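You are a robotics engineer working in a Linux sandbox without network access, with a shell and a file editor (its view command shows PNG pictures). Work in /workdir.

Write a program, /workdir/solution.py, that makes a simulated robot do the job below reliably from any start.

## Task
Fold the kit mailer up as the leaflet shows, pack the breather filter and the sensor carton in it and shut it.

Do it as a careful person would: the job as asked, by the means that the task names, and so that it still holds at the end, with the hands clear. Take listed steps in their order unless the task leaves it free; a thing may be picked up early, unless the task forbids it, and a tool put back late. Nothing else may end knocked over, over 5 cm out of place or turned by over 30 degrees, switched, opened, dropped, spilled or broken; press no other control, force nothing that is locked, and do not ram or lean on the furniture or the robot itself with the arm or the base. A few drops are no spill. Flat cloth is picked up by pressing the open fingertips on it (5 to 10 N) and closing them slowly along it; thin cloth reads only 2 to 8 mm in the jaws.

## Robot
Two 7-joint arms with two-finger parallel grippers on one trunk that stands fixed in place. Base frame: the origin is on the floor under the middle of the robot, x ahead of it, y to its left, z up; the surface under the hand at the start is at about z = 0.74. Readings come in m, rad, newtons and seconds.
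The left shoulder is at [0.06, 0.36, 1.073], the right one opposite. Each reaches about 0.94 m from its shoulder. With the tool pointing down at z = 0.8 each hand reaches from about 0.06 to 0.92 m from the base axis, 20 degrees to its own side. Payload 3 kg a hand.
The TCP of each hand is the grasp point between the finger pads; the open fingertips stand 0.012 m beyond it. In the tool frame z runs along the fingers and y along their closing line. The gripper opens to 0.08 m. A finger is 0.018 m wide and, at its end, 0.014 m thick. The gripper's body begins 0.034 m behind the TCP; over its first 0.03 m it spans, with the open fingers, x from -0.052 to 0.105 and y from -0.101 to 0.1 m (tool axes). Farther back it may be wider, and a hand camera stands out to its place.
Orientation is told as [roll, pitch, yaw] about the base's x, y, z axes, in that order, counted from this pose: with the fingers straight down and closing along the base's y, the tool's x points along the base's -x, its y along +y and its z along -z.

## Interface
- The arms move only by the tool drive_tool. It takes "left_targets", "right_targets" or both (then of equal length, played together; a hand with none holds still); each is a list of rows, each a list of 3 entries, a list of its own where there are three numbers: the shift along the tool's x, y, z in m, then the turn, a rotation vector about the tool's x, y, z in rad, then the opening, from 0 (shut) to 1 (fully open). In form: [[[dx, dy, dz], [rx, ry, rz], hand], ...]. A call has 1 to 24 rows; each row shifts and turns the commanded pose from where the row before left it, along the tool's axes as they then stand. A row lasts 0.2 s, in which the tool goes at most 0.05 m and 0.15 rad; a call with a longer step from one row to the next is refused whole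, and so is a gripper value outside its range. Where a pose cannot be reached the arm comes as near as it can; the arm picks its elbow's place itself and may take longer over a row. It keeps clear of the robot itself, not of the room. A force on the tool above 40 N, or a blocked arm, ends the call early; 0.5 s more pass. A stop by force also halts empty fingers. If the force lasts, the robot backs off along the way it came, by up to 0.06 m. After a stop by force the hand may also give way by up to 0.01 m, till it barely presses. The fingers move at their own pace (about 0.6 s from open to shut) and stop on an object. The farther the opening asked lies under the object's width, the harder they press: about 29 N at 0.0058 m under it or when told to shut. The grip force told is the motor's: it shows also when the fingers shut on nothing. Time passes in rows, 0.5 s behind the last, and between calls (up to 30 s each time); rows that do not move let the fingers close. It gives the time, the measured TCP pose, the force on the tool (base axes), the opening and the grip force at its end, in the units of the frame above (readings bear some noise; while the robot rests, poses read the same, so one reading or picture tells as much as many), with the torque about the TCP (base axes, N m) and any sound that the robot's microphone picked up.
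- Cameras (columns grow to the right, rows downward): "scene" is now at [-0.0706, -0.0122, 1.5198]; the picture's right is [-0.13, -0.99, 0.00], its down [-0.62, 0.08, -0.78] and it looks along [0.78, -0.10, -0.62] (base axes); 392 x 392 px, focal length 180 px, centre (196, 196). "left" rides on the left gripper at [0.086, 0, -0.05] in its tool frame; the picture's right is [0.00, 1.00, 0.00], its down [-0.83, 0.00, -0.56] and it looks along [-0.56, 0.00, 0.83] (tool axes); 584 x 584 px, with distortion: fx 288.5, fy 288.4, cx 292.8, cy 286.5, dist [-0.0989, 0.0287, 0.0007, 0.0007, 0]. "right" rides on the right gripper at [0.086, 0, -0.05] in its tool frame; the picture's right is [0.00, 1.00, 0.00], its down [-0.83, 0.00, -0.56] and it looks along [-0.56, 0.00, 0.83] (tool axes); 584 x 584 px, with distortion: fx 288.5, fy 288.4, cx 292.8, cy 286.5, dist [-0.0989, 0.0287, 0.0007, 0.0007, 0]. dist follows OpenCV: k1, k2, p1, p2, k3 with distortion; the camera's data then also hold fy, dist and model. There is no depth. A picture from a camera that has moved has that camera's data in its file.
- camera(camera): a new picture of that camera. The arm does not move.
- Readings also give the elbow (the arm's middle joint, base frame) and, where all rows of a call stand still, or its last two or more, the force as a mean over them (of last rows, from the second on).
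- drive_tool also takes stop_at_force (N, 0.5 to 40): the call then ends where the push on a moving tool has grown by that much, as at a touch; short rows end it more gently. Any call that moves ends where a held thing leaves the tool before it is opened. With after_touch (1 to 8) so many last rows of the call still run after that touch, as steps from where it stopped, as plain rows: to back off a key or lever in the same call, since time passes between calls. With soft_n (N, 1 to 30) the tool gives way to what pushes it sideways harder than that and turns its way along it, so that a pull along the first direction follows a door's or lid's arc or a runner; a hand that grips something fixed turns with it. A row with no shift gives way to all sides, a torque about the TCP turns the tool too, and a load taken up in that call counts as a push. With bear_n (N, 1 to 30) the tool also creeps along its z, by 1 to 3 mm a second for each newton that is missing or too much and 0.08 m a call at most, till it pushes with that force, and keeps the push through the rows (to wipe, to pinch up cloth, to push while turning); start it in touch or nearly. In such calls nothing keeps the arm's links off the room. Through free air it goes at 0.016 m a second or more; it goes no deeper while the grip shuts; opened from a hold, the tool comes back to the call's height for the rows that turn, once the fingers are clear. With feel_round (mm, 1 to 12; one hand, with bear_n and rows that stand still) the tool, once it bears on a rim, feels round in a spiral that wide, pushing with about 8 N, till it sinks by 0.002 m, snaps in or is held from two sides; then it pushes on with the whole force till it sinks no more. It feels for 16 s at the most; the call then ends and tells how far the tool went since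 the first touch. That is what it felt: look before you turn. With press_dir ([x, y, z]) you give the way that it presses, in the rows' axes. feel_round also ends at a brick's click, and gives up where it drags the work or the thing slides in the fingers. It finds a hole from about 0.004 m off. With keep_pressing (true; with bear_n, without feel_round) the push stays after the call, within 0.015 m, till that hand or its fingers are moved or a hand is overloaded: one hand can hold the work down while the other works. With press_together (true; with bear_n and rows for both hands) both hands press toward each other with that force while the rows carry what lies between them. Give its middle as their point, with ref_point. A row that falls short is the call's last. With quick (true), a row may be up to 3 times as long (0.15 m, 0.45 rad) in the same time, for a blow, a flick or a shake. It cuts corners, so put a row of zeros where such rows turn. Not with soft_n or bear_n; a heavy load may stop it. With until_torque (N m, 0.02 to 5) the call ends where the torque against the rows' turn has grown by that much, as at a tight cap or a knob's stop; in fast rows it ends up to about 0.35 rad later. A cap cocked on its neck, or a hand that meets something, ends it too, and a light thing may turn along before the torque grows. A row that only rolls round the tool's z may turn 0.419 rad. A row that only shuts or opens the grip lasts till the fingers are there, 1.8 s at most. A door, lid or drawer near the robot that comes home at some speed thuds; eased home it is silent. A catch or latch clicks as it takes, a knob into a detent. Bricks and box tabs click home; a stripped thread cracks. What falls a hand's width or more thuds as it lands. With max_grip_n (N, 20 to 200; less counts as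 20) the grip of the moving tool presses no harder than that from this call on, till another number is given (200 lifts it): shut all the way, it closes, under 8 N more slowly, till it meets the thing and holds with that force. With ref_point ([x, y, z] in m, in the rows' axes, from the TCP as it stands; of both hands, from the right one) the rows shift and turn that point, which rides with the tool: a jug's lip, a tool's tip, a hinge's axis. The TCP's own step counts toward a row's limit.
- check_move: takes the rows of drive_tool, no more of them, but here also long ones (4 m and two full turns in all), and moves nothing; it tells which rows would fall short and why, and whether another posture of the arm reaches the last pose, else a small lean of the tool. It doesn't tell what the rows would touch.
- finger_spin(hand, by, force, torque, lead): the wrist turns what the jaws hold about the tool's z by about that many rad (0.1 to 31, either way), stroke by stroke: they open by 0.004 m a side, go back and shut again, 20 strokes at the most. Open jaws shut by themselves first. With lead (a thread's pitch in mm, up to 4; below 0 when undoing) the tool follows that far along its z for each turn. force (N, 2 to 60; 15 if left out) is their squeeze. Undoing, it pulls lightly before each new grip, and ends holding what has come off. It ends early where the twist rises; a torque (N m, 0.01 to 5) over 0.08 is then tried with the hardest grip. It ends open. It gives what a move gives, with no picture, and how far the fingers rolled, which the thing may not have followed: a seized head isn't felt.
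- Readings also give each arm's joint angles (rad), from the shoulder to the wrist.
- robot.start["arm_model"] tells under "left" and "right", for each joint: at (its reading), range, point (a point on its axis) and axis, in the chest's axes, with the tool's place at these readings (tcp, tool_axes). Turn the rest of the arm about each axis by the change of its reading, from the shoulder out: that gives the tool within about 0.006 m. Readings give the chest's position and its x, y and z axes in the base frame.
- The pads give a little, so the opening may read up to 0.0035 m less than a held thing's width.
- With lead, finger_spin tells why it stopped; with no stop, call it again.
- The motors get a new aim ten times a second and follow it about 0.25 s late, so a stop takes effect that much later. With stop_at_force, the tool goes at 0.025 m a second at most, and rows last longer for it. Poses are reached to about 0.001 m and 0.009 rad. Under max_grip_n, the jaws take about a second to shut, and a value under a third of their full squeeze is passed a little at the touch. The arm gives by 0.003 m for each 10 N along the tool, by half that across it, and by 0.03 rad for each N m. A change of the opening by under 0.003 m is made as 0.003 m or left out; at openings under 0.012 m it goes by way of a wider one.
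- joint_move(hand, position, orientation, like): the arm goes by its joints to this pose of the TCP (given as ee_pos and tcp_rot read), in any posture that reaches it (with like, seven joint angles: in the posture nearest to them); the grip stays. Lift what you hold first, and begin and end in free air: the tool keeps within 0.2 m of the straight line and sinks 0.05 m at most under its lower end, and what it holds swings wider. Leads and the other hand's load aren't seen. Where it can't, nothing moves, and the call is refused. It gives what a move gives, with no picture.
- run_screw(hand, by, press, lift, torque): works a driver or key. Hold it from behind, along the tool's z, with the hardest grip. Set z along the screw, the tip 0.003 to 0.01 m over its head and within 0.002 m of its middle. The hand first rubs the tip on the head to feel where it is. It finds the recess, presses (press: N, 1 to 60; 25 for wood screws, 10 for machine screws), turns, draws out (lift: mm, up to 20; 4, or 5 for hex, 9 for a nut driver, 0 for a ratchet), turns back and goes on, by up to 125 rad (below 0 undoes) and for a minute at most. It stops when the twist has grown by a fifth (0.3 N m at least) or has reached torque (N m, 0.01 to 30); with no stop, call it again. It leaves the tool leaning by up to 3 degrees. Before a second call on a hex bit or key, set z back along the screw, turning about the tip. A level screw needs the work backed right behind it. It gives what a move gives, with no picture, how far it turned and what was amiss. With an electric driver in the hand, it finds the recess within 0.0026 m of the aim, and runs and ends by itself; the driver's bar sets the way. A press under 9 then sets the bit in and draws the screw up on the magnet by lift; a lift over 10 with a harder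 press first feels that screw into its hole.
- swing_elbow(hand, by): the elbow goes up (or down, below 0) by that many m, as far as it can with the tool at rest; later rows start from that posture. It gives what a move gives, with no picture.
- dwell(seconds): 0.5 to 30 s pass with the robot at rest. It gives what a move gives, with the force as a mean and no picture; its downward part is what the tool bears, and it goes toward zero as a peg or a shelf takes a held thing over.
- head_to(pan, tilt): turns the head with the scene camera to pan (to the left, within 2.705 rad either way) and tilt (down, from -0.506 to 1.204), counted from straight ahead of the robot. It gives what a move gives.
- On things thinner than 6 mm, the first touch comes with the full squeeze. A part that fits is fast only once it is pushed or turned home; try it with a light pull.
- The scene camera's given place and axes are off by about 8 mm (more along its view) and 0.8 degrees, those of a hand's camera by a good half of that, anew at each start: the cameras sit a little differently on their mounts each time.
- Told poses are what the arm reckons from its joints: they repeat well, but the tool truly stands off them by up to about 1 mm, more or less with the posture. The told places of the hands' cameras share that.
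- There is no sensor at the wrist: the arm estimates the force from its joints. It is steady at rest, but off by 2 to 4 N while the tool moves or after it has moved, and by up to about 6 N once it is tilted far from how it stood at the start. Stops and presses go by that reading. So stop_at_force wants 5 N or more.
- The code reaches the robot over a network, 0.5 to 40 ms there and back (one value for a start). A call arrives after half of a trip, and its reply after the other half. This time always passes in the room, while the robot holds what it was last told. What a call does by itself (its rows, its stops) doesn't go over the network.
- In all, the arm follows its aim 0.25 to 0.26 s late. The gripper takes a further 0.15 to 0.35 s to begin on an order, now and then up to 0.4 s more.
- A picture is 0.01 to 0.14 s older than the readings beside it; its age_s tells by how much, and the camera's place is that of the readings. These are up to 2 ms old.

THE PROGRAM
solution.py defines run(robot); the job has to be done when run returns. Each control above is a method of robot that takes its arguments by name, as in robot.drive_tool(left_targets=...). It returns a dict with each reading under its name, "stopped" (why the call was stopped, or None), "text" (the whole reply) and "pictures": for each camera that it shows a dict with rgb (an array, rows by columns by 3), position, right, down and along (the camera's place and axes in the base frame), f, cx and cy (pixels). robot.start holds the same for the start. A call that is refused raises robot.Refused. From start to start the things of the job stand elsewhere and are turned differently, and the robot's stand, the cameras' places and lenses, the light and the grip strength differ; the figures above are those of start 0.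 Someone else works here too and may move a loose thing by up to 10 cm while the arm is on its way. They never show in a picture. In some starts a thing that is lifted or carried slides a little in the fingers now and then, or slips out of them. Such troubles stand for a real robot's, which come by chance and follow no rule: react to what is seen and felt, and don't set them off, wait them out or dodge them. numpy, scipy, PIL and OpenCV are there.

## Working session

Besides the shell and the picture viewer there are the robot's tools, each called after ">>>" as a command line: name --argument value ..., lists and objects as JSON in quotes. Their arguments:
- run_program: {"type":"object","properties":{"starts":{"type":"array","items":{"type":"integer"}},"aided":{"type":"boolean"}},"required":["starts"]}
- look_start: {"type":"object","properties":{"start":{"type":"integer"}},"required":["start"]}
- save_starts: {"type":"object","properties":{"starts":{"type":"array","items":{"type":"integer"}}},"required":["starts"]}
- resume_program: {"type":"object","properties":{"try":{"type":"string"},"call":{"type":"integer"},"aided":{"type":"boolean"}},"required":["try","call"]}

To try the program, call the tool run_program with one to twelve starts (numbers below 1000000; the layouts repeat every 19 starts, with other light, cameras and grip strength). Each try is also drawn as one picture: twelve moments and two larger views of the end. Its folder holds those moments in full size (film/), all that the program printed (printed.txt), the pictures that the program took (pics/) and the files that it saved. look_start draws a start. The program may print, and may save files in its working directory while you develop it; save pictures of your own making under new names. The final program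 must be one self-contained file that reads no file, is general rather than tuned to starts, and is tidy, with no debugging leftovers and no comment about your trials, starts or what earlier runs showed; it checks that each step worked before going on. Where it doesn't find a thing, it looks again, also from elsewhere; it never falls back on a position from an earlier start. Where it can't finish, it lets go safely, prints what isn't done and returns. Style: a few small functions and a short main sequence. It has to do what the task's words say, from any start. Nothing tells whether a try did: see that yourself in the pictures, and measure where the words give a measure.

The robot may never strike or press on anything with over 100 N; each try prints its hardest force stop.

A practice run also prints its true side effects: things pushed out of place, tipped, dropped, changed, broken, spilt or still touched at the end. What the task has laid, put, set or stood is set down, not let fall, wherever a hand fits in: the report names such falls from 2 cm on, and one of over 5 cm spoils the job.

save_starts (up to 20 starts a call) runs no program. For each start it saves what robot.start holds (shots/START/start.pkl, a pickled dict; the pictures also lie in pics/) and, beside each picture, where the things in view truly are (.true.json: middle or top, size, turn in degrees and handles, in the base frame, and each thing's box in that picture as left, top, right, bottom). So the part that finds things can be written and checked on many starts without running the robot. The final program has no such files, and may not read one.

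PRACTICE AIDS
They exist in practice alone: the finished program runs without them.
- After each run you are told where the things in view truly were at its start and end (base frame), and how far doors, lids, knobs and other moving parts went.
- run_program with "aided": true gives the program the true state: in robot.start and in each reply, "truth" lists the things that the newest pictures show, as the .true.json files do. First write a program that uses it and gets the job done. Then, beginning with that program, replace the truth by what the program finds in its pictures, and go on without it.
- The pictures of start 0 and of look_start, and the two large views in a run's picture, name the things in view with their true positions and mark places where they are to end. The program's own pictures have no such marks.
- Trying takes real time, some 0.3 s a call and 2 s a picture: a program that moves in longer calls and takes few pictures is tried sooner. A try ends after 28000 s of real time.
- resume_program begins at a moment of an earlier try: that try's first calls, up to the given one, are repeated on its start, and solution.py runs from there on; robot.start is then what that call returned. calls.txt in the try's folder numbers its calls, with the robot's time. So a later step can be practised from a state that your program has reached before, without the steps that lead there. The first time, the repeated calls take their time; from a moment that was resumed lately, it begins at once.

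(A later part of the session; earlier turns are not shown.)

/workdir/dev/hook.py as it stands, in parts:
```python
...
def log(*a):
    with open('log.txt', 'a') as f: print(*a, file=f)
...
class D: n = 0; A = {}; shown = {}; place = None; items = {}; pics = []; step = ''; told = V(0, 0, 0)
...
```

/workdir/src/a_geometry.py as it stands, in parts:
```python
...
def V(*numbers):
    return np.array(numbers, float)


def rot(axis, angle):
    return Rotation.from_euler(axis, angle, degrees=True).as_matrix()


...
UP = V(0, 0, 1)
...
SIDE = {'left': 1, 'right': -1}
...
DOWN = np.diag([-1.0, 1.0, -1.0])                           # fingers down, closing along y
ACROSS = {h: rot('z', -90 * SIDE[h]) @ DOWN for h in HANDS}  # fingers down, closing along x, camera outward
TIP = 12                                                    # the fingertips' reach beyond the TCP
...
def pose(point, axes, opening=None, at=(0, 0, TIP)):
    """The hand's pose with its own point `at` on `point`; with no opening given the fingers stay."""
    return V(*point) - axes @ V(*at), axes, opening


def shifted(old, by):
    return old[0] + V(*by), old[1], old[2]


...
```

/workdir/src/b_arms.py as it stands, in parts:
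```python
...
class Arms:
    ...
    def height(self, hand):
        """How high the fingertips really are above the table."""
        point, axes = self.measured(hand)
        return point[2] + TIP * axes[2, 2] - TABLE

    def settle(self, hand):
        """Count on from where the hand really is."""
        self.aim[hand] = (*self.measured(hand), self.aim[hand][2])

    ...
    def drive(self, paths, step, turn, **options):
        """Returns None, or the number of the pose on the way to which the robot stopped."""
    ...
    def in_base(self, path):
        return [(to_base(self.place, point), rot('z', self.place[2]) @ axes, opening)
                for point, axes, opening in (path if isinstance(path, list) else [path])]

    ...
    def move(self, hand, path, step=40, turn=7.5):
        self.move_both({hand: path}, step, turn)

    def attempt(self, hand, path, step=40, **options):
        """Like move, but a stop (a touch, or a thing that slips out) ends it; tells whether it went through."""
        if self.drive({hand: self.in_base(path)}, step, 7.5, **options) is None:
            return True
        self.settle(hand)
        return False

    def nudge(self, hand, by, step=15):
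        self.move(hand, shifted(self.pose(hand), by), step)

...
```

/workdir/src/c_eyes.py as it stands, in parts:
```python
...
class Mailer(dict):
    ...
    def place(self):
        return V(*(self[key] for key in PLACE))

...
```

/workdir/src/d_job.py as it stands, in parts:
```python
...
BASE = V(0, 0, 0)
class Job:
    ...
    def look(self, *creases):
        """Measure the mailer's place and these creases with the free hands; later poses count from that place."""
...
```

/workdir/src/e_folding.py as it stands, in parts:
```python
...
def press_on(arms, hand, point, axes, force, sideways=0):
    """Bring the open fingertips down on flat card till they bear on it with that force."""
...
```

>>> run_program --starts '[0]' --aided true

```text
start 0: the program ran to its end; ended at 154 s after 99 calls; force stops 0; side effects: sk box is still touched; picture: runs/065_start0/film.png
truly, at the start (base frame, m): kit mailer middle [0.53, 0.05, 0.741], turned -93.0 degrees; breather filter middle [0.686, 0.25, 0.76], turned 163.0 degrees; kit mailer inside top [0.534, 0.05, 0.743], turned -93.0 degrees; sensor carton middle [0.662, -0.178, 0.754], turned 0.0 degrees; kit mailer right back ear middle [0.62, -0.089, 0.741], turned to 0.0 degrees (shut 90.0, open 0.0); kit mailer right inner wall middle [0.519, -0.159, 0.741], turned to 0.0 degrees (shut 90.0, open 0.0); kit mailer right wall top middle [0.521, -0.124, 0.741], turned to 0.0 degrees (shut 90.0, open 0.0); kit mailer right lid wing middle [0.72, -0.08, 0.741], turned to 0.0 degrees (shut 90.0, open 0.0); kit mailer right outer wall middle [0.523, -0.09, 0.741], turned to 0.0 degrees (shut 90.0, open 0.0); kit mailer left front ear middle [0.44, 0.19, 0.741], turned to -0.0 degrees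 (shut 90.0, open 0.0); kit mailer left outer wall middle [0.537, 0.19, 0.741], turned to 0.0 degrees (shut 90.0, open 0.0); kit mailer left wall top middle [0.538, 0.225, 0.741], turned to 0.0 degrees (shut 90.0, open 0.0); kit mailer left inner wall middle [0.54, 0.259, 0.741], turned to 0.0 degrees (shut 90.0, open 0.0); kit mailer back wall middle [0.628, 0.045, 0.741], turned to -0.0 degrees (shut 90.0, open 0.0); kit mailer right front ear middle [0.426, -0.08, 0.741], turned to -0.0 degrees (shut 90.0, open 0.0); kit mailer lid middle [0.724, 0.041, 0.741], turned to -0.0 degrees (shut 90.0, open 0.0)
truly, at the end (base frame, m): kit mailer middle [0.433, 0.079, 0.741], turned -91.0 degrees; breather filter middle [0.587, 0.431, 0.76], turned 163.0 degrees; kit mailer inside top [0.437, 0.079, 0.743], turned -91.0 degrees; sensor carton middle [0.587, -0.43, 0.754], turned 0.0 degrees; kit mailer back wall middle [0.531, 0.078, 0.741], turned to 0.0 degrees (shut 90.0, open 0.0); kit mailer front wall middle [0.335, 0.08, 0.742], turned to 0.0 degrees (shut 90.0, open 0.0); kit mailer right outer wall middle [0.432, -0.061, 0.742], turned to 0.0 degrees (shut 90.0, open 0.0); kit mailer right back ear middle [0.529, -0.057, 0.742], turned to 0.0 degrees (shut 90.0, open 0.0); kit mailer left outer wall middle [0.434, 0.219, 0.742], turned to 0.0 degrees (shut 90.0, open 0.0); kit mailer left back ear middle [0.531, 0.213, 0.742], turned to 0.0 degrees (shut 90.0, open 0.0); kit mailer lid middle [0.628, 0.077, 0.741], turned to -0.0 degrees (shut 90.0, open 0.0); kit mailer right wall top middle [0.432, -0.096, 0.742], turned to -0.0 degrees (shut 90.0, open 0.0); kit mailer left wall top middle [0.435, 0.254, 0.742], turned to -0.0 degrees (shut 90.0, open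 0.0); kit mailer right front ear middle [0.335, -0.055, 0.742], turned to 0.0 degrees (shut 90.0, open 0.0); kit mailer left front ear middle [0.338, 0.215, 0.742], turned to 0.0 degrees (shut 90.0, open 0.0); kit mailer right lid wing middle [0.628, -0.043, 0.742], turned to 0.0 degrees (shut 90.0, open 0.0)
truly, parts that move: kit mailer right back ear turns from 90 (shut) to 0 (open) degrees: 0 at the start, 0 to 0 on the way, 0 at the end; kit mailer right inner wall turns from 90 (shut) to 0 (open) degrees: 0 at the start, 0 to 0 on the way, -0 at the end; kit mailer right wall top turns from 90 (shut) to 0 (open) degrees: 0 at the start, 0 to 0 on the way, -0 at the end; kit mailer right lid wing turns from 90 (shut) to 0 (open) degrees: 0 at the start, 0 to 0 on the way, 0 at the end; kit mailer right outer wall turns from 90 (shut) to 0 (open) degrees: 0 at the start, 0 to 0 on the way, 0 at the end; kit mailer left front ear turns from 90 (shut) to 0 (open) degrees: -0 at the start, -0 to -0 on the way, 0 at the end; kit mailer left outer wall turns from 90 (shut) to 0 (open) degrees: 0 at the start, 0 to 0 on the way, 0 at the end; kit mailer left wall top turns from 90 (shut) to 0 (open) degrees: 0 at the start, 0 to 0 on the way, -0 at the end
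raise the front wall: a hand did not get to its place
```

```bash
cd /workdir; ./lg 1 200
```

```text
runs/065_start0
== 0 find the blank call 0 t=0
  1 home:257 @[529.7  50.1  -2.9] l[520. 400. 248.] F[ 0. -2.  0.]
  12 items carton [ 656.2 -162.8  180.    45. ] err[-5.8 15.2] 0 z14 filter [676.5 250.5   0.   48. ] err[-9.5  0.5] 17 z20
  12 items carton [ 656.2 -174.8  180.    45. ] err[-5.8  3.2] 0 z14 filter [673.9 235.9   0.   48. ] err[-12.1 -14.1] 17 z20
  12 items carton [ 663. -153.  180.   45.] err[ 1. 25.] 0 z14 filter [686.8 251.6   0.   48. ] err[0.8 1.6] 17 z20
  12 items carton [ 661.5 -178.5  180.    45. ] err[-0.5 -0.5] 0 z14 filter [679.7 229.8   0.   48. ] err[ -6.3 -20.2] 17 z20
== 1 stand the carton aside call 12 t=22 edge 355 err [1.  0.3 0. ]
  14 items carton [ 663.8 -175.5  180.    45. ] err[1.8 2.5] 0 z14 filter [687.8 228.8   0.   48. ] err[  1.8 -21.2] 17 z20
  16 items carton [ 658.5 -175.5  180.    45. ] err[-3.5  2.5] 0 z14
== 2 stand the filter aside call 23 t=45
  25 items filter [687.8 250.5   0.   48. ] err[1.8 0.5] 17 z20
  27 items filter [682.3 247.6   0.   48. ] err[-3.7 -2.4] 17 z20
== 3 lay the blank square call 34 t=65
  38 LOOK [530.9  50.   -2.9] err [1.2 0.  0. ] n=714 1s
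  46 slide_blank:647 @[465.2  72.4  -2.1] l[432.  79.   3.] F[ 4. -2. 11.]
  51 LOOK [465.4  72.6  -2.4] err [ 0.7 -0.1 -0.1] n=581 1s
  59 slide_blank:647 @[446.6  76.4  -1.3] l[433.  79.   3.] F[ 2. -1.  9.]
  64 LOOK [447.1  76.3  -1.4] err [ 0.8 -0.  -0.1] n=579 1s
  72 slide_blank:647 @[437.6  77.8  -0.8] l[433.  79.   3.] F[ 4. -2. 12.]
  77 LOOK [437.8  78.   -0.9] err [ 0.8 -0.   0.2] n=571 1s
  85 slide_blank:647 @[433.2  78.8  -0.5] l[433.  79.   3.] F[ 4.  0. 13.]
  90 LOOK [434.   78.9  -0.6] err [ 1.  -0.1 -0.1] n=561 1s
== 4 raise the front wall call 90 t=142
  91 raise_front:676 l[-99. 111. 251.] F[ 1. -0. -1.] r[ 37. -49. 119.] F[ 1. -1. -0.]
  92 press_on:625 r[27. -4. 27.] F[-0. -0. -0.]
  93 press_on:626 r[27. -4. 12.] F[0. 1. 1.]
  94 press_on:628 r[27. -4.  9.] F[-2. -1.  7.]
  95 press_on:630 r[27. -4.  8.] F[-1. -0. 15.]
  96 press_on:630 r[27. -4.  8.] F[-2. -2. 25.]
  97 press_on:630 r[27. -4.  8.] F[ 3.  1. 26.]
  98 ! scoop_front:661 left hand out of reach, approached as far as the arm can: row 2 (row 2: the arm would meet the other arm; short by 0.005 m and 0.017 rad)
  98 scoop_front:661 l[-106.   85.  191.] F[ 0. -0. -0.]
PRINT raise the front wall: a hand did not get to its place
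  98 WITHDRAW
```

```bash
cd /workdir; for f in $(grep -l dragged runs/*/log.txt); do echo $f; cut -c1-200 $f; done; grep -n "def main" -A14 $(dirname $f)/solution.py
```

```text
runs/014_start0/log.txt
located [529.7  50.1] -2.9
5/8s dragged  | [19. 10.  1.] -1 t0 | l [271.5 270.3 199.7] F[ 0. -0.  1.] | r [31.7  2.   3.4] F[2. 2. 7.]
located [488.8  29.4] -1.1
10/15s held  | [ 0. -0.  1.] 0 t0 | l [247.4 265.6 200. ] F[-0. -1. -1.] | r [-34.9 -49.6   5.3] F[-4. -4. 19.]
22/26s pre -13.0  | [0. 1. 1.] 0 t0 | l [267.   11.    6.4] F[ 3. -0.  2.] | r [-34.8 -49.5   5.3] F[-4. -4. 19.]
23/28s a15  | [0. 1. 1.] 0 t0 | l [263.7  10.8  16.3] F[-1. -1. -0.]
24/29s a30  | [0. 1. 1.] 0 t0 | l [260.   10.8  27.2] F[-1. -0. -0.]
25/31s a45  | [0. 1. 1.] 0 t0 | l [252.8  11.4  36.1] F[ 0. -1. -1.]
26/32s a60  | [0. 1. 1.] 0 t0 | l [244.5  11.   42.7] F[ 0. -1. -1.]
27/34s a75  | [0. 1. 1.] 0 t0 | l [233.9  11.   46. ] F[-0.  0. -0.]
runs/015_start0/log.txt
located [529.7  50.1] -2.9
5/11s dragged  | [24. 10.  1.] 0 t0 | l [291.6 290.  199.6] F[-0. -1. -0.] | r [13.8  3.3  3.2] F[ 4.  2. 15.]
located [472.8   9. ] 0.0
10/17s held  | [0. 0. 1.] 0 t0 | l [268.5 280.9 199.9] F[-0. -1. -1.] | r [-29.5 -49.    3.4] F[-6. -5. 22.]
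   ! left hand out of reach, approached as far as the arm can: row 8 (row 8: the arm is stretched; short by 0.024 m and 0.0 rad)
off left 66.1
   ! left hand out of reach, approached as far as the arm can: row 4 (row 4: the arm is stretched; short by 0.004 m and 0.0 rad)
off left 62.4
13/22s table  | [0. 0. 1.] 0 t0 | l [329.   38.5  57. ] F[ 0. -1. -0.]
   ! left hand out of reach, approached as far as the arm can: row 1 (row 1: the arm is stretched; short by 0.004 m and 0.0 rad)
off left 20.4
   ! left hand out of reach, approached as far as the arm can: row 2 (row 2: the arm is stretched; short by 0.004 m and 0.0 rad)
off left 17.5
   ! left hand out of reach, approached as far as the arm can: row 6 (row 6: the arm is stretched; short by 0.003 m and 0.0 rad)
16/25s   in 0.5  | [0. 0. 1.] 0 t0 | l [326.5  29.9  57.6] F[-1.  0. -1.]
17/26s   in -1.0  | [0. 0. 1.] 0 t0 | l [324.9  30.2  57. ] F[ 0. -0. -1.]
18/26s   in -2.5  | [0. 0. 1.] 0 t0 | l [323.8  30.   58.2] F[ 1.  1. -1.]
19/27s   in -4.0  | [0. 0. 1.] 0 t0 | l [322.3  30.2  57.4] F[ 0. -0. -1.]
20/28s   in -5.5  | [0. 0. 1.] 0 t0 | l [321.   30.2  57.5] F[ 0. -0.  0.]
21/29s   in -7.0  | [0. 0. 1.] 0 t0 | l [319.7  30.1  58.2] F[ 0. -0.  0.]
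22/29s   in -8.5  | [0. 0. 1.] 0 t0 | l [317.8  30.4  57.6] F[ 1. -0.  0.]
23/30s   in -10.0  | [0. 0. 1.] 0 t0 | l [316.5  30.3  57.7] F[ 1. -0. -0.]
24/31s   in -11.5  | [0. 0. 1.] 0 t0 | l [314.2  30.7  57.1] F[ 1. -0. -1.]
25/32s   in -13.0  | [0. 0. 1.] 0 t0 | l [313.2  30.4  57.7] F[ 1. -0. -0.]
26/32s   in -14.5  | [0. 0. 1.] 0 t0 | l [311.8  30.6  57.9] F[ 1. -0.  0.]
27/34s a15  | [0. 0. 1.] 0 t0 | l [310.   30.6  67.9] F[-0.  0. -1.]
28/35s a30  | [0. 0. 1.] 0 t0 | l [305.4  30.5  77.6] F[ 1. -1. -0.]
29/37s a45  | [0. 0. 1.] 0 t0 | l [298.7  30.   86.8] F[ 0. -0.  0.]
30/38s a60  | [0. 0. 1.] 0 t0 | l [290.   30.6  92.9] F[ 0.  0. -0.]
31/40s free  | [0. 0. 1.] 0 t0 | l [329.   30.8  92.6] F[ 0. -1. -0.]
34/45s up  | [0. 1. 1.] 0 t0 | l [247.5  50.9  35.1] F[ 0. -0.  0.]
36/47s pinched  | [0. 1. 1.] 0 t0 | l [255.9  50.5  34.9] F[-0. -1. -1.] | r [-29.1 -48.8   3.4] F[-5. -4. 21.]
0.0 22.2
runs/045_start0/log.txt
located [529.7  50.1] -2.9
5/6s pressed  | [ 0. -0.  2.] -0 t0 | l [  0.  200.4   3.5] F[-1.  1.  6.]  | r [   0.7 -199.5    3.4] F[-1. -0.  5.] 
6/6s pressed  | [ 0. -0.  2.] -0 t0 | l [  0.  200.4   3.5] F[-2.  1.  8.]  | r [   0.7 -199.5    3.4] F[-2. -1.  7.] 
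7/8s dragged  | [8. 0. 2.] -1 t0 | l [  1.7 199.7   3.5] F[3. 1. 6.]  | r [   3.1 -200.2    3.3] F[ 4. -1.  7.] 
8/11s dragged  | [12.  2.  2.] -5 t0 | l [  2.  198.5   3.3] F[ 3. -3.  7.]  | r [   0.  -198.9    3.1] F[-4.  5. 10.] 
   ! stopped in row 13 (left hand): the force on the tool passed its limit at 59 N (the readings are from after the stop); the commanded pose is now the measured one
9/14s STOP  | [20. -1.  2.] 20 t0 | l [-52.3 161.8   3.4] F[-1. -1.  2.]  | r [  85.1 -180.8    3.3] F[-5. -3. 14.] 
389:def main(b):
390-    b.snap('scene'); b.locate()
391-    at = lambda z: dict(left=P((0, 200, z), DOWN, 0), right=P((0, -200, z), DOWN, 0))
392-    b.path(**at(120)); b.path(**at(20)); b.path(step=5, **at(7))
393-    for z in (1.0, 0.0):
394-        b.path(step=1, **at(z)); b.show('pressed')
395-    x, y, th = b.o[0], b.o[1], b.th
396-    for d in ((-50, 0, 0), (-50, -30, 25), (-70, 0, -20), (-70, 0, 0)):
397-        b.frame(x + d[0], y + d[1], th + d[2])
398-        b.path(step=8, **at(0)); b.show('dragged')
399-    b.path(step=5, **at(30)); b.show('free')
```

View /workdir/runs/065_start0/film.png

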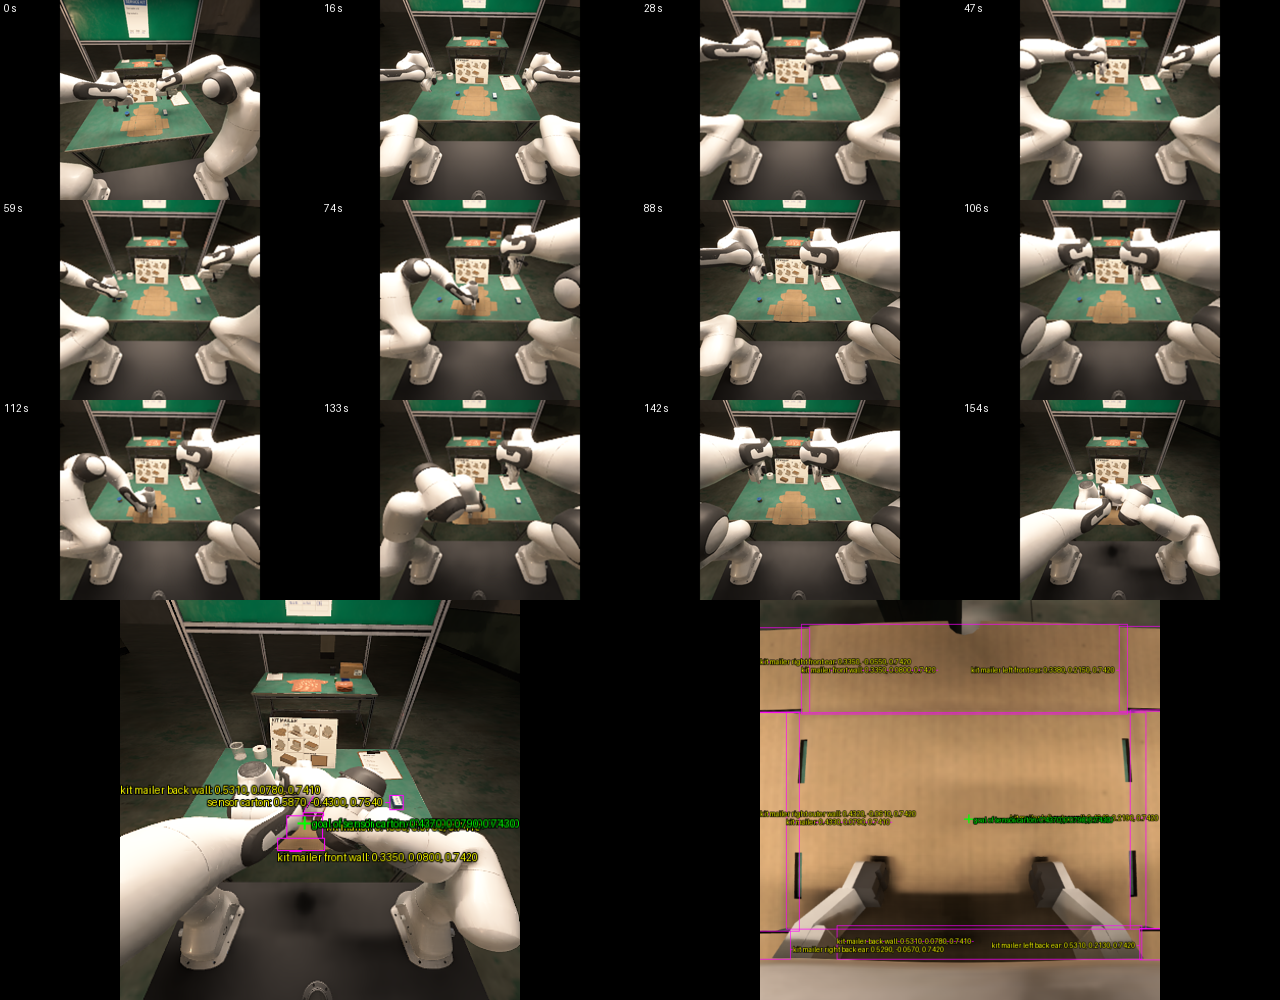

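```bash
cd /workdir; cat > dev/x1.py <<'E'
def trial(job):
    arms = job.arms
    job.look()
    arms.nudge('right', (0, -100, 0), 40)
    k = 1
    for tag, axes, g, force, step, opts in (
        ('flat4', ACROSS['left'], 80, 4, 8, {}), ('flat22', ACROSS['left'], 80, 22, 8, {}), ('slow', ACROSS['left'], 80, 10, 2, {}), ('fast', ACROSS['left'], 80, 10, 25, {}),
        ('lean', rot('x', -20) @ ACROSS['left'], 80, 10, 8, {}), ('down', DOWN, 80, 10, 8, {}), ('bear', ACROSS['left'], 80, 8, 8, dict(bear_n=8)), ('shut', ACROSS['left'], 0, 8, 8, {})):
        arms.place = V(*D.place[:2], 0)
        if g == 0:
            arms.move('left', [pose((0, 0, 40), axes, 0), pose((0, 0, 7), axes, 0)], 10); arms.move('left', pose((0, 0, 0), axes, 0), 0.5)
        else: press_on(arms, 'left', (0, 0), axes, force)
        p0 = D.place.copy(); k = -k
        arms.attempt('left', shifted(arms.pose('left'), (40 * k, 0, 0)), step, **opts); p1 = D.place.copy(); F = arms.force('left')
        p, R, _ = arms.pose('left')
        arms.drive({'left': arms.in_base((p, rot('z', 20 * k) @ R, None))}, step, step / 2.7, **opts)
        log('RESULT', tag, (p1 - p0) * k, F, (D.place - p1) * k)
        arms.settle('left'); arms.nudge('left', 30 * UP)
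STEPS = STEPS[:3] + (('trial', trial),)
E
./mk2 from=065:3 last=4 extra=dev/x1.py
```

```text
resume at call 34
```

>>> resume_program --try "065_start0" --call 34 --aided true

```text
start 0: the program ran to its end; ended at 183 s after 80 calls; force stops 3, the hardest at 40 N; side effects: none; picture: runs/066_start0/film.png
truly, at the start (base frame, m): kit mailer middle [0.53, 0.05, 0.741], turned -93.0 degrees; breather filter middle [0.686, 0.25, 0.76], turned 163.0 degrees; kit mailer inside top [0.534, 0.05, 0.743], turned -93.0 degrees; sensor carton middle [0.662, -0.178, 0.754], turned 0.0 degrees; kit mailer right back ear middle [0.62, -0.089, 0.741], turned to 0.0 degrees (shut 90.0, open 0.0); kit mailer right inner wall middle [0.519, -0.159, 0.741], turned to 0.0 degrees (shut 90.0, open 0.0); kit mailer right wall top middle [0.521, -0.124, 0.741], turned to 0.0 degrees (shut 90.0, open 0.0); kit mailer right lid wing middle [0.72, -0.08, 0.741], turned to 0.0 degrees (shut 90.0, open 0.0); kit mailer right outer wall middle [0.523, -0.09, 0.741], turned to 0.0 degrees (shut 90.0, open 0.0); kit mailer left front ear middle [0.44, 0.19, 0.741], turned to -0.0 degrees (shut 90.0, open 0.0); kit mailer left outer wall middle [0.537, 0.19, 0.741], turned to 0.0 degrees (shut 90.0, open 0.0); kit mailer left wall top middle [0.538, 0.225, 0.741], turned to 0.0 degrees (shut 90.0, open 0.0); kit mailer left inner wall middle [0.54, 0.259, 0.741], turned to 0.0 degrees (shut 90.0, open 0.0); kit mailer back wall middle [0.628, 0.045, 0.741], turned to -0.0 degrees (shut 90.0, open 0.0); kit mailer right front ear middle [0.426, -0.08, 0.741], turned to -0.0 degrees (shut 90.0, open 0.0); kit mailer lid middle [0.724, 0.041, 0.741], turned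 to -0.0 degrees (shut 90.0, open 0.0)
truly, at the end (base frame, m): kit mailer middle [0.514, 0.053, 0.742], turned -95.0 degrees; breather filter middle [0.587, 0.431, 0.76], turned 163.0 degrees; kit mailer inside top [0.518, 0.053, 0.743], turned -95.0 degrees; sensor carton middle [0.587, -0.43, 0.754], turned 0.0 degrees; kit mailer left inner wall middle [0.532, 0.262, 0.742], turned to 0.0 degrees (shut 90.0, open 0.0); kit mailer left wall top middle [0.529, 0.228, 0.742], turned to 0.0 degrees (shut 90.0, open 0.0); kit mailer left outer wall middle [0.526, 0.193, 0.742], turned to 0.0 degrees (shut 90.0, open 0.0); kit mailer left front ear middle [0.429, 0.196, 0.742], turned to 0.0 degrees (shut 90.0, open 0.0); kit mailer left back ear middle [0.622, 0.18, 0.742], turned to 0.0 degrees (shut 90.0, open 0.0); kit mailer right inner wall middle [0.497, -0.155, 0.742], turned to 0.0 degrees (shut 90.0, open 0.0); kit mailer right wall top middle [0.5, -0.121, 0.742], turned to 0.0 degrees (shut 90.0, open 0.0); kit mailer right outer wall middle [0.503, -0.086, 0.742], turned to 0.0 degrees (shut 90.0, open 0.0); kit mailer left lid wing middle [0.72, 0.157, 0.742], turned to 0.0 degrees (shut 90.0, open 0.0); kit mailer right back ear middle [0.6, -0.089, 0.742], turned to 0.0 degrees (shut 90.0, open 0.0); kit mailer right front ear middle [0.407, -0.073, 0.742], turned to 0.0 degrees (shut 90.0, open 0.0); kit mailer front wall middle [0.417, 0.062, 0.742], turned to 0.0 degrees (shut 90.0, open 0.0)
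truly, parts that move: kit mailer right back ear turns from 90 (shut) to 0 (open) degrees: 0 at the start, 0 to 0 on the way, 0 at the end; kit mailer right inner wall turns from 90 (shut) to 0 (open) degrees: 0 at the start, 0 to 0 on the way, 0 at the end; kit mailer right wall top turns from 90 (shut) to 0 (open) degrees: 0 at the start, 0 to 0 on the way, 0 at the end; kit mailer right lid wing turns from 90 (shut) to 0 (open) degrees: 0 at the start, 0 to 0 on the way, 0 at the end; kit mailer right outer wall turns from 90 (shut) to 0 (open) degrees: 0 at the start, 0 to 0 on the way, 0 at the end; kit mailer left front ear turns from 90 (shut) to 0 (open) degrees: -0 at the start, -0 to -0 on the way, 0 at the end; kit mailer left outer wall turns from 90 (shut) to 0 (open) degrees: 0 at the start, 0 to 0 on the way, 0 at the end; kit mailer left wall top turns from 90 (shut) to 0 (open) degrees: 0 at the start, 0 to 0 on the way, 0 at the end
```

```bash
cd /workdir; ./lg 1 200 | grep -E "RESULT|!|Trace|Error"
```

```text
RESULT flat4 [20.2  0.8 -0.4] [ 2.3 -0.1  4.5] [ 0.2 -1.2  0.7]
  55 ! trial:1200 stopped in row 5 (left hand): the force on the tool passed its limit at 40 N (the readings are from after the stop); the commanded pose is now the mea
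RESULT flat22 [15.2  0.4 -0.2] [-0.5  0.6 -0.1] [-0.4  0.4  0.1]
RESULT slow [14.8 -0.   0.2] [ 4.2  0.9 10.8] [ 0.2 -1.   1.8]
  74 ! trial:1200 stopped in row 2 (left hand): the force on the tool passed its limit at 40 N (the readings are from after the stop); the commanded pose is now the mea
RESULT fast [ 7.2 -1.   0. ] [ 0.2 -0.3  1.3] [ 0.   1.6 -0.1]
RESULT lean [22.2  0.4 -0.6] [ 3.1 -0.3  9.2] [ 0.4 -1.8  1.3]
RESULT down [32.6 -1.   0.2] [-2.8 -0.2  9. ] [-2.2 -0.8  1.7]
RESULT bear [22.4  0.4 -0.2] [ 3.7 -0.3  8.9] [ 0.6 -1.8  0.8]
  106 ! trial:1200 stopped in row 4 (left hand): the force on the tool passed its limit at 40 N (the readings are from after the stop); the commanded pose is now the mea
RESULT shut [14.2 -1.8 -0.2] [0.8 0.1 0. ] [-0.6  0.4  0. ]
```

```bash
cd /workdir; ls runs/065_start0/film runs/065_start0/pics | tail -30; python3 - <<'E'
from PIL import Image
import glob
f=sorted(glob.glob('/workdir/runs/065_start0/pics/*scene.png'))[-1]
Image.open(f).resize((900,900),Image.LANCZOS).save('/tmp/v.png')
E
```

```text
047_right.json
047_right.png
048_scene.json
048_scene.png
061_left.json
061_left.png
062_right.json
062_right.png
063_scene.json
063_scene.png
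077_left.json
077_left.png
078_right.json
078_right.png
079_scene.json
079_scene.png
092_left.json
092_left.png
093_right.json
093_right.png
094_scene.json
094_scene.png
107_left.json
107_left.png
108_right.json
108_right.png
109_scene.json
109_scene.png
119_scene.json
119_scene.png
```

View /tmp/v.png

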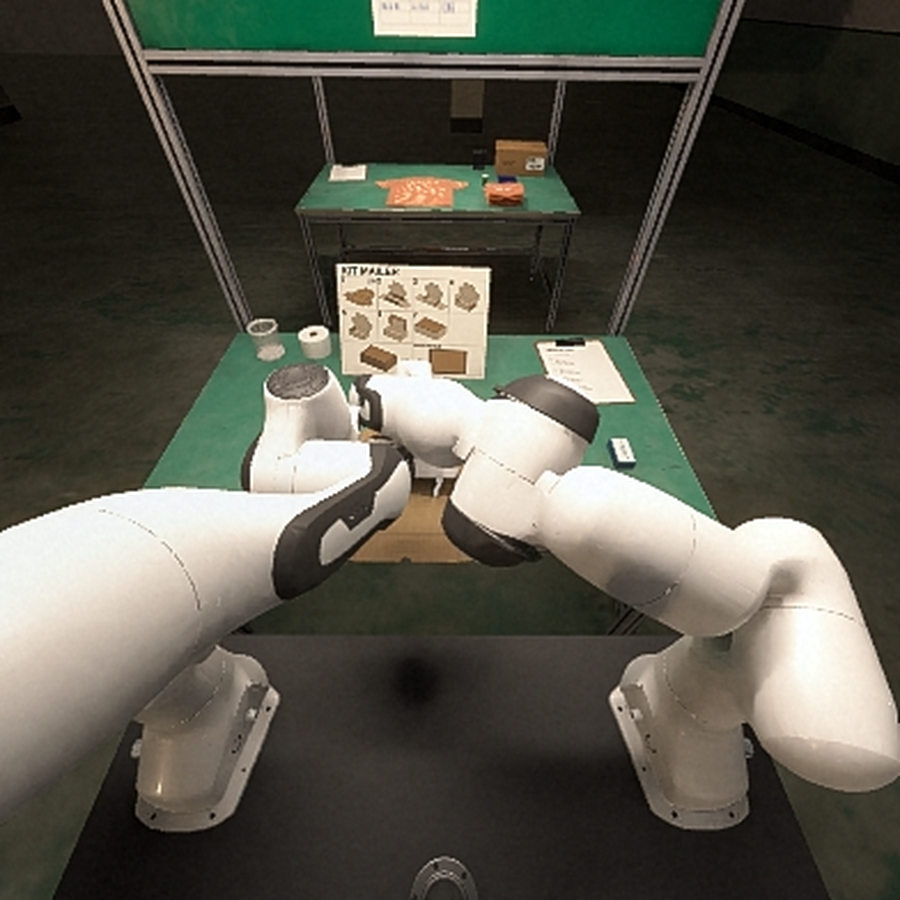

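```bash
cd /workdir; for f in $(grep -l -E "^outer|^pad" runs/*/log.txt); do echo $f; cut -c1-120 $f; done; cut -c1-170 runs/029_start11/log.txt | head -40
```

```text
runs/030_start15/log.txt
outer -126 1.0 [-6.9  2.7  0.2]
    2 [-128.    60.9    1.4] [-6.5  1.8 -2. ] 0.7
    4 [-127.8   60.7    3. ] [-5.6  2.  -2.1] 2.2
    6 [-128.    60.7    5.9] [-3.6  1.4 -3.1] 4.9
    8 [-127.5   60.7    7.5] [-3.6  1.6 -3.9] 6.2
    10 [-127.4   60.7    9.8] [-3.1  2.  -4.1] 8.2
    12 [-127.2   60.8   11.8] [-3.7  0.9 -4.2] 10.0
    14 [-127.    60.7   13. ] [-4.5  0.1 -4.7] 11.1
    16 [-126.3   60.8   15.3] [-5.6  1.7 -4.3] 12.7
pad -126 1.949874880618836 [-7.1  0.8  0.1]
    2 [-127.4   60.7    3.7] [-6.8  0.7 -0.9] 1.4
    4 [-125.3   60.4    6.9] [2.7 1.2 1.6] 1.1
    6 [-125.6   60.3    8.3] [3.1 0.6 0.8] 1.1
    8 [-124.7   60.2   10.9] [2.7 1.1 0.1] 1.1
    10 [-125.3   60.2   13.3] [1.4 1.2 0.5] 1.1
    12 [-124.7   60.2   14.9] [0.8 0.9 0.3] 1.1
    14 [-124.3   60.4   17.3] [ 0.7 -0.9 -0.5] 1.1
    16 [-124.7   60.4   19.8] [ 1.8 -0.6 -1. ] 1.1
side -126 1.145173811879772 [-7.3 -1.7 -0.7]
    2 [-128.2   60.4    3.8] [-6.8 -1.9 -2.3] 2.0
    4 [-128.3   60.5    5.6] [-6.3 -1.8 -3.8] 3.7
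    6 [-124.8   60.9    9.1] [ 0.3 -1.2 -2.2] 0.7
    8 [-125.5   60.6   10.7] [ 1.  -0.8 -2.8] 0.7
    10 [-124.6   60.6   13.1] [ 0.   0.2 -3.2] 0.7
    12 [-125.3   60.8   14.9] [-0.1  0.3 -2.7] 0.7
    14 [-124.6   60.4   17.2] [-0.3  0.6 -2.7] 0.7
    16 [-124.2   60.4   19.6] [-0.2  1.  -2.9] 0.7
located [530.4  99.1] -22.0
7/11s hold  | [1. 0. 1.] 0 t0 | r [25.1 -3.8  8. ] F[ 3.  2. 25.]
19/24s   in -12  | [ 5. -0.  1.] -1 t0 | l [-136.4   45.7    0.5] F[-14.   2.   4.]
20/25s a8 rr-12.0 fr11.7 ft1.9 fw=5 | [ 5. -0.  1.] -1 t0 | l [-136.3   45.8    5.6] F[-13.   4.  -0.]
22/28s a24 rr-13.7 fr13.5 ft6.8 fw=16 | [ 6. -1.  1.] -1 t0 | l [-132.1   46.1   17.4] F[-16.   5.  -1.]
24/30s a40 rr-12.8 fr12.8 ft8.6 fw=30 | [ 6. -1.  1.] -1 t0 | l [-126.1   46.    31.6] F[-17.   2.   2.]
26/33s a56 rr-11.4 fr18.9 ft6.7 fw=46 | [ 6. -1.  1.] -1 t0 | l [-115.2   45.6   45.1] F[-17.   2.  12.]
28/37s free fw=21 | [ 6. -1.  1.] -1 t0 | l [-149.9   45.5   58.5] F[-0. -0.  1.]
31/41s up fw=31 | [ 6. -1.  1.] -1 t0 | l [-88.3  54.8  27.4] F[-5. -1. -0.]
32/43s up fw=59 | [ 6. -1.  1.] -2 t0 | l [-71.5  54.3  48.5] F[-11.   1.  10.]
33/44s up fw=88 | [ 6. -1.  1.] -2 t0 | l [-57.1  55.   43.8] F[-3. -0.  2.]
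35/46s pinched fw=89 | [ 6. -1.  1.] -1 t0 | l [-59.9  54.8  43.7] F[-0.  1.  1.] | r [29.3 -5.8  8.1] F[ 7. -3. 27.]
0.003 26.0
located [536.4  96. ] -23.0
42/55s hold fw=89 | [0. 1. 2.] -0 t0 | r [110.1 -19.    8.1] F[ 2.  1. 23.]
45/57s over bw=3 fw=86 | [0. 1. 5.] -0 t3 | l [-54.6  54.7  49.5] F[-5. -1.  1.]
46/59s   1 bw=3 fw=86 | [0. 1. 5.] -0 t3 | l [-54.6  54.7  49.5] F[-5. -1.  0.]
47/61s   rest bw=2 fw=56 | [0. 1. 3.] -0 t2
48/63s over bw=4 fw=119 | [0. 1. 7.] -0 t4 | l [-31.3  55.   42.8] F[-7. -0.  3.]
49/64s   0.5 bw=4 fw=119 | [0. 1. 7.] -0 t4 | l [-31.3  55.   42.8] F[-7. -0.  2.]
50/67s   rest fw=65 | [0. 1. 2.] -0 t0
51/69s over bw=3 fw=119 | [0. 1. 5.] -0 t3 | l [-30.2  55.1  42.7] F[-4. -1.  2.]
52/90s   20 bw=3 fw=119 | [0. 1. 5.] -0 t3 | l [-30.2  55.1  42.7] F[-4. -1.  2.]
53/92s   rest fw=66 | [0. 1. 2.] -0 t0
54/96s over fw=136 lfe=-2 | [1. 2. 1.] -0 t0 | l [-18.1  54.9  33.7] F[-8.  1.  5.]
55/101s   5 fw=137 lfe=-4 | [1. 2. 1.] -0 t0 | l [-17.8  54.9  33.3] F[-6.  1.  4.]
56/104s   rest fw=80 | [1. 2. 2.] -0 t0
57/108s over fw=141 lfe=-6 | [1. 2. 1.] -0 t0 | l [-13.4  54.9  30.8] F[-15.   1.  16.]
58/113s   5 fw=146 lfe=-21 | [1. 2. 1.] -0 t0 | l [-12.   54.9  28.3] F[-9.  0.  8.]
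59/116s   rest fw=86 lfe=-7 | [2. 2. 2.] -0 t0
60/121s over fw=148 lfe=-22 | [2. 2. 1.] -0 t0 | l [-9.9 54.8 26.6] F[-16.   0.  23.]
61/126s   5 fw=154 lfe=-51 | [2. 2. 1.] -0 t0 | l [-8.  54.8 22.1] F[-7. -0. 10.]
62/130s   rest fw=91 lfe=-23 | [3. 1. 2.] -0 t0
```

```bash
cd /workdir; for f in $(grep -l "z-1.5" runs/*/log.txt); do echo $f; grep -m1 -B1 -A3 "z-1.5" $f | cut -c1-150; done
```

```text
runs/036_start0/log.txt
4/83s in fw=88 rfe=-17 | [-2. -0.  2.] 0 t0 | l [323.  -46.    1.1] F[12.  3.  0.]
5/84s z-1.5 fw=88 rfe=-17 | [-2. -0.  2.] 0 t0 | l [322.9 -46.1   6.7] F[11.  3.  0.]
6/86s up fw=88 rfe=-17 | [-2. -0.  2.] 0 t0 | l [305.1 -49.4  80.7] F[ 1. -0. -1.]
7/89s up fw=88 rfe=-17 | [-2. -0.  2.] 0 t0 | l [212.5 -49.5 203.2] F[-0. -1. -0.]
8/91s free fw=88 rfe=-17 | [-2. -0.  2.] 0 t0 | l [312.2 -49.5 213. ] F[ 1.  0. -0.]
runs/037_start0/log.txt
4/83s in fw=88 rfe=-17 | [-1. -0.  2.] 0 t0 | l [328.2 -47.5   1.7] F[9. 1. 1.]
5/84s z-1.5  | [-1. -0.  2.] 0 t0 | l [327.9 -47.    6. ] F[8. 3. 0.]
6/86s up bw=9 lid=12 tf=4 | [-2. -0.  2.] 0 t0 | l [312.7 -47.2  83. ] F[8. 2. 1.]
7/89s up lid=5 | [-2. -0.  3.] 0 t0 | l [217.  -50.1 203.1] F[ 0.  0. -0.]
8/90s free fw=88 lid=5 rfe=-17 | [-2. -0.  3.] 0 t0 | l [316.6 -49.8 214.1] F[-0. -1. -1.]
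```

```bash
cd /workdir; for n in 037 038 039 040; do echo == $n; grep -E "120|slid|over|!|free" runs/${n}_start0/log.txt | head -14 | cut -c1-150; done
```

```text
== 037
8/90s free fw=88 lid=5 rfe=-17 | [-2. -0.  3.] 0 t0 | l [316.6 -49.8 214.1] F[-0. -1. -1.]
15/103s free bw=5 fw=88 lid=6 rfe=-17 | [-3. -0.  2.] 2 t0 | l [317.  -49.3 213.1] F[ 0. -0. -0.]
21/114s 120 bw=99 lfe=-17 lid=27 | [-3. -0.  2.] 2 t0 | l [-42.3 -50.9 202.7] F[ 1. -2. -1.]
22/116s slid bw=122 lid=15 | [-3. -0.  1.] 2 t0 | l [ 36.7 -50.8  54.1] F[ 0. -0.  4.]
23/118s over bw=140 lbe=-5 lid=13 rbe=-5 | [-3. -0.  1.] 2 t0 | l [ 32.2 -50.5  32.9] F[ 5. -1. 15.]
24/122s over bw=144 lbe=-18 rbe=-18 | [-3. -0.  1.] 2 t0 | l [ 29.5 -50.7  29.5] F[ 3. -3.  9.]
26/127s free bw=81 fw=88 lid=14 rbe=-4 rfe=-17 | [-3. -0.  2.] 2 t0 | l [170.8 -50.2 285.6] F[ 1. -0. -1.]
41/153s ear free bw=73 fw=90 lbe=-4 lfe=-7 rbe=-4 rfe=-17 row=4 | [22.  7.  9.] -13 t4 | l [-29.7 136.6  74.4] F[-3. -2. -3.]
45/165s ear90  | [-0. 20.  2.] -0 t0 | l [ 26.5 120.1  31.4] F[-0.  0. -0.]
   ! stopped in row 7 (left hand): the arm was blocked (arm near the other arm); the commanded pose is now the measured one
== 038
12/156s ear free bw=79 fw=90 lbe=-4 lfe=89 rbe=-4 rfe=-17 | [-0. -0.  2.] -0 t0 | l [-31.2 137.9  81. ] F[ 1.  0. -0.]
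19/177s ear free fw=90 lbe=82 lfe=89 lid=13 rbe=-4 rfe=-17 | [ 1. -0.  2.] -0 t0 | l [ 31.9 138.2  80.2] F[-1.  1. -0.]
21/178s free bw=70 fw=90 lbe=82 rbe=-4 rfe=-17 | [ 1. -0.  2.] 1 t0 | l [-20.7 241.9 129.3] F[ 0. -1. -0.]
   ! stopped in row 6 (left hand): the force on the tool passed its limit at 120 N (the readings are from after the stop); the commanded pose is now t
== 039
1/194s free bw=70 fw=90 lfe=89 low=8 lwt=8 rbe=-4 rfe=-17 | [0. 0. 2.] -0 t0 | l [-35.1 272.2   7.4] F[-0. -1.  0.]
   ! stopped in row 6 (left hand): the force on the tool passed its limit at 50 N (the readings are from after the stop); the commanded pose is now th
== 040
3/168s ear90 bw=78 fw=90 lbe=90 | [-1.  2.  2.] 0 t0 | l [ 24.7 120.4  42.7] F[2. 1. 0.]
   ! the left forearm leant on something, up to 11 N
   ! the left forearm leant on something, up to 15 N
13/180s ear free fw=90 lbe=82 lfe=89 rbe=-4 rfe=-17 | [1. 0. 2.] -0 t0 | l [ 31.  136.4  87.6] F[ 0.  0. -1.]
15/182s free bw=70 fw=90 lfe=89 rbe=-4 rfe=-17 | [1. 0. 2.] -0 t0 | l [-20.3 239.4 128.7] F[ 1. -1. -1.]
```

```bash
cd /workdir; cat > dev/x1.py <<'E'
def trial(job):
    arms = job.arms; arms.place = BASE
    for h, xy in (('left', (480, 330)), ('right', (440, -290))):
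        s = SIDE[h]
        for tag, axes in (('flat', DOWN), ('tilt', rot('x', 4 * s) @ DOWN)):
            at = lambda z: pose((*xy, z), axes, 0, (0, -s * 14, TIP))
            arms.move(h, [at(100), at(15)])
            for step in (0.7, 0.3, 0.12):
                out = []
                for k in range(4):
                    arms.move(h, at(4), 3); arms.move(h, at(1.6 + 0.13 * k), 1); z0 = arms.height(h)
                    arms.attempt(h, at(-3.5), step, stop_at_force=5)
                    m = re.search(r'at (\d+) N', arms.reading['text']); out.append((m[1] if m else '-', round(z0, 1), round(arms.height(h), 1)))
                    if k == 0 and step == 0.7 and tag == 'flat': log(arms.reading['text'][:300])
                log('RESULT', h, tag, step, *[f'{a}N {b}>{c}' for a, b, c in out])
        arms.move(h, at(100))
STEPS = STEPS[:3] + (('trial', trial),)
E
./mk2 from=065:3 last=4 extra=dev/x1.py
```

```text
resume at call 34
```

>>> resume_program --try "065_start0" --call 34 --aided true

```text
start 0: the program ran to its end; ended at 343 s after 166 calls; force stops 0; side effects: none; picture: runs/067_start0/film.png
truly, at the start (base frame, m): kit mailer middle [0.53, 0.05, 0.741], turned -93.0 degrees; breather filter middle [0.686, 0.25, 0.76], turned 163.0 degrees; kit mailer inside top [0.534, 0.05, 0.743], turned -93.0 degrees; sensor carton middle [0.662, -0.178, 0.754], turned 0.0 degrees; kit mailer right back ear middle [0.62, -0.089, 0.741], turned to 0.0 degrees (shut 90.0, open 0.0); kit mailer right inner wall middle [0.519, -0.159, 0.741], turned to 0.0 degrees (shut 90.0, open 0.0); kit mailer right wall top middle [0.521, -0.124, 0.741], turned to 0.0 degrees (shut 90.0, open 0.0); kit mailer right lid wing middle [0.72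, -0.08, 0.741], turned to 0.0 degrees (shut 90.0, open 0.0); kit mailer right outer wall middle [0.523, -0.09, 0.741], turned to 0.0 degrees (shut 90.0, open 0.0); kit mailer left front ear middle [0.44, 0.19, 0.741], turned to -0.0 degrees (shut 90.0, open 0.0); kit mailer left outer wall middle [0.537, 0.19, 0.741], turned to 0.0 degrees (shut 90.0, open 0.0); kit mailer left wall top middle [0.538, 0.225, 0.741], turned to 0.0 degrees (shut 90.0, open 0.0); kit mailer left inner wall middle [0.54, 0.259, 0.741], turned to 0.0 degrees (shut 90.0, open 0.0); kit mailer back wall middle [0.628, 0.045, 0.741], turned to -0.0 degrees (shut 90.0, open 0.0); kit mailer right front ear middle [0.426, -0.08, 0.741], turned to -0.0 degrees (shut 90.0, open 0.0); kit mailer lid middle [0.724, 0.041, 0.741], turned to -0.0 degrees (shut 90.0, open 0.0)
truly, at the end (base frame, m): kit mailer middle [0.53, 0.05, 0.741], turned -93.0 degrees; breather filter middle [0.587, 0.431, 0.76], turned 163.0 degrees; kit mailer inside top [0.534, 0.05, 0.743], turned -93.0 degrees; sensor carton middle [0.587, -0.43, 0.754], turned 0.0 degrees; kit mailer left inner wall middle [0.54, 0.259, 0.741], turned to 0.0 degrees (shut 90.0, open 0.0); kit mailer left wall top middle [0.538, 0.225, 0.741], turned to 0.0 degrees (shut 90.0, open 0.0); kit mailer left outer wall middle [0.537, 0.19, 0.741], turned to 0.0 degrees (shut 90.0, open 0.0); kit mailer left front ear middle [0.44, 0.19, 0.741], turned to -0.0 degrees (shut 90.0, open 0.0); kit mailer right inner wall middle [0.519, -0.159, 0.741], turned to 0.0 degrees (shut 90.0, open 0.0); kit mailer left back ear middle [0.633, 0.18, 0.741], turned to 0.0 degrees (shut 90.0, open 0.0); kit mailer right wall top middle [0.521, -0.124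, 0.741], turned to 0.0 degrees (shut 90.0, open 0.0); kit mailer right outer wall middle [0.523, -0.09, 0.741], turned to 0.0 degrees (shut 90.0, open 0.0); kit mailer left lid wing middle [0.731, 0.161, 0.741], turned to 0.0 degrees (shut 90.0, open 0.0); kit mailer right back ear middle [0.62, -0.089, 0.741], turned to 0.0 degrees (shut 90.0, open 0.0); kit mailer right front ear middle [0.426, -0.08, 0.741], turned to -0.0 degrees (shut 90.0, open 0.0); kit mailer front wall middle [0.432, 0.055, 0.741], turned to 0.0 degrees (shut 90.0, open 0.0)
truly, parts that move: kit mailer right back ear turns from 90 (shut) to 0 (open) degrees: 0 at the start, 0 to 0 on the way, 0 at the end; kit mailer right inner wall turns from 90 (shut) to 0 (open) degrees: 0 at the start, 0 to 0 on the way, 0 at the end; kit mailer right wall top turns from 90 (shut) to 0 (open) degrees: 0 at the start, 0 to 0 on the way, 0 at the end; kit mailer right lid wing turns from 90 (shut) to 0 (open) degrees: 0 at the start, 0 to 0 on the way, 0 at the end; kit mailer right outer wall turns from 90 (shut) to 0 (open) degrees: 0 at the start, 0 to 0 on the way, 0 at the end; kit mailer left front ear turns from 90 (shut) to 0 (open) degrees: -0 at the start, -0 to -0 on the way, -0 at the end; kit mailer left outer wall turns from 90 (shut) to 0 (open) degrees: 0 at the start, 0 to 0 on the way, 0 at the end; kit mailer left wall top turns from 90 (shut) to 0 (open) degrees: 0 at the start, 0 to 0 on the way, 0 at the end
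```

```bash
cd /workdir; ./lg 1 200 | grep -v "^  [0-9]* !" | head -30;  ./lg 1 250 | grep "!" | head -3
```

```text
runs/067_start0
== 3 trial call 34 t=65
  35 trial:1193 @[529.7  50.   -2.7] l[479. 344.  15.] F[ 0. -1. -1.]
clock: 70.6
left_ee_pos: [0.4796, 0.3443, 0.7525]
left_tcp_rot: [0.003, 0.005, 0.002]
left_wrist_force: [1.1, -1.3, -0.5]
left_moment: [0.16, 0.11, 0.09]
left_gripper_width: 0.0
left_gripper_force: 22.8
left_joint angles: [-0.672, 0.513, 0.525, 2.52, -0.984, 0.305, 0.763]
left_elbow: [0.2561, 0.4632
RESULT left flat 0.7 -N 1.4>0.5 -N 1.7>0.3 -N 2.1>0.4 -N 1.5>0.3
RESULT left flat 0.3 -N 1.6>0.2 -N 1.7>0.6 -N 1.8>0.4 -N 1.7>0.3
RESULT left flat 0.12 -N 1.5>0.5 -N 1.4>0.3 -N 1.7>0.5 -N 2.0>0.6
RESULT left tilt 0.7 -N 2.2>1.3 -N 2.2>1.5 -N 2.6>1.3 -N 2.5>1.5
RESULT left tilt 0.3 -N 2.5>1.3 -N 2.7>1.4 -N 2.8>1.0 -N 3.2>1.4
RESULT left tilt 0.12 -N 2.9>1.1 -N 2.7>1.2 -N 2.5>1.3 -N 3.1>1.0
clock: 202.5
left_ee_pos: [0.4801, 0.3434, 0.8527]
left_tcp_rot: [0.071, 0.0, 0.007]
left_wrist_force: [0.8, -0.8, -0.7]
left_moment: [-0.13, 0.07, 0.0]
left_gripper_width: 0.0
left_gripper_force: 22.5
left_joint angles: [-0.881, 0.134, 0.881, 2.646, -0.419, 0.443, 0.384]
left_elbow: [0.169, 0.392, 
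RESULT right flat 0.7 -N 1.8>0.4 -N 1.8>0.3 -N 1.7>0.5 -N 2.6>0.6
RESULT right flat 0.3 -N 1.3>0.4 -N 1.8>0.2 -N 1.8>0.4 -N 1.8>0.5
RESULT right flat 0.12 -N 1.6>0.1 -N 1.8>0.7 -N 1.1>0.4 -N 2.0>0.1
  38 ! trial:1198 stopped in row 4 (left hand): the force on the tool changed by as much as was asked; the commanded pose now lies on the row's line, as far along as th
  41 ! trial:1198 stopped in row 4 (left hand): the force on the tool changed by as much as was asked; the commanded pose now lies on the row's line, as far along as th
  44 ! trial:1198 stopped in row 6 (left hand): the force on the tool changed by as much as was asked; the commanded pose now lies on the row's line, as far along as th
```

```bash
cd /workdir; cat > dev/x1.py <<'E'
def trial(job):
    arms = job.arms; arms.place = BASE
    for h, xy in (('left', (480, 330)), ('right', (440, -290))):
        s = SIDE[h]
        for tag, axes in (('flat', DOWN), ('tilt', rot('x', 4 * s) @ DOWN)):
            at = lambda z: pose((*xy, z), axes, 0, (0, -s * 14, TIP))
            arms.move(h, [at(100), at(15)])
            for step in (1.5, 0.7, 0.3):
                out = []
                for k in range(5):
                    arms.move(h, at(3 + 0.13 * k), 3); z0 = arms.height(h)
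                    arms.attempt(h, at(-1.5), step)
                    m = re.search(r'at (\d+) N', arms.reading['text']); out.append((m[1] if m else '-', round(z0, 1), round(arms.height(h), 1)))
                log('RESULT', h, tag, step, *[f'{a}N {b}>{c}' for a, b, c in out])
        arms.move(h, at(100))
STEPS = STEPS[:3] + (('trial', trial),)
E
./mk2 from=065:3 last=4 extra=dev/x1.py
```

```text
resume at call 34
```

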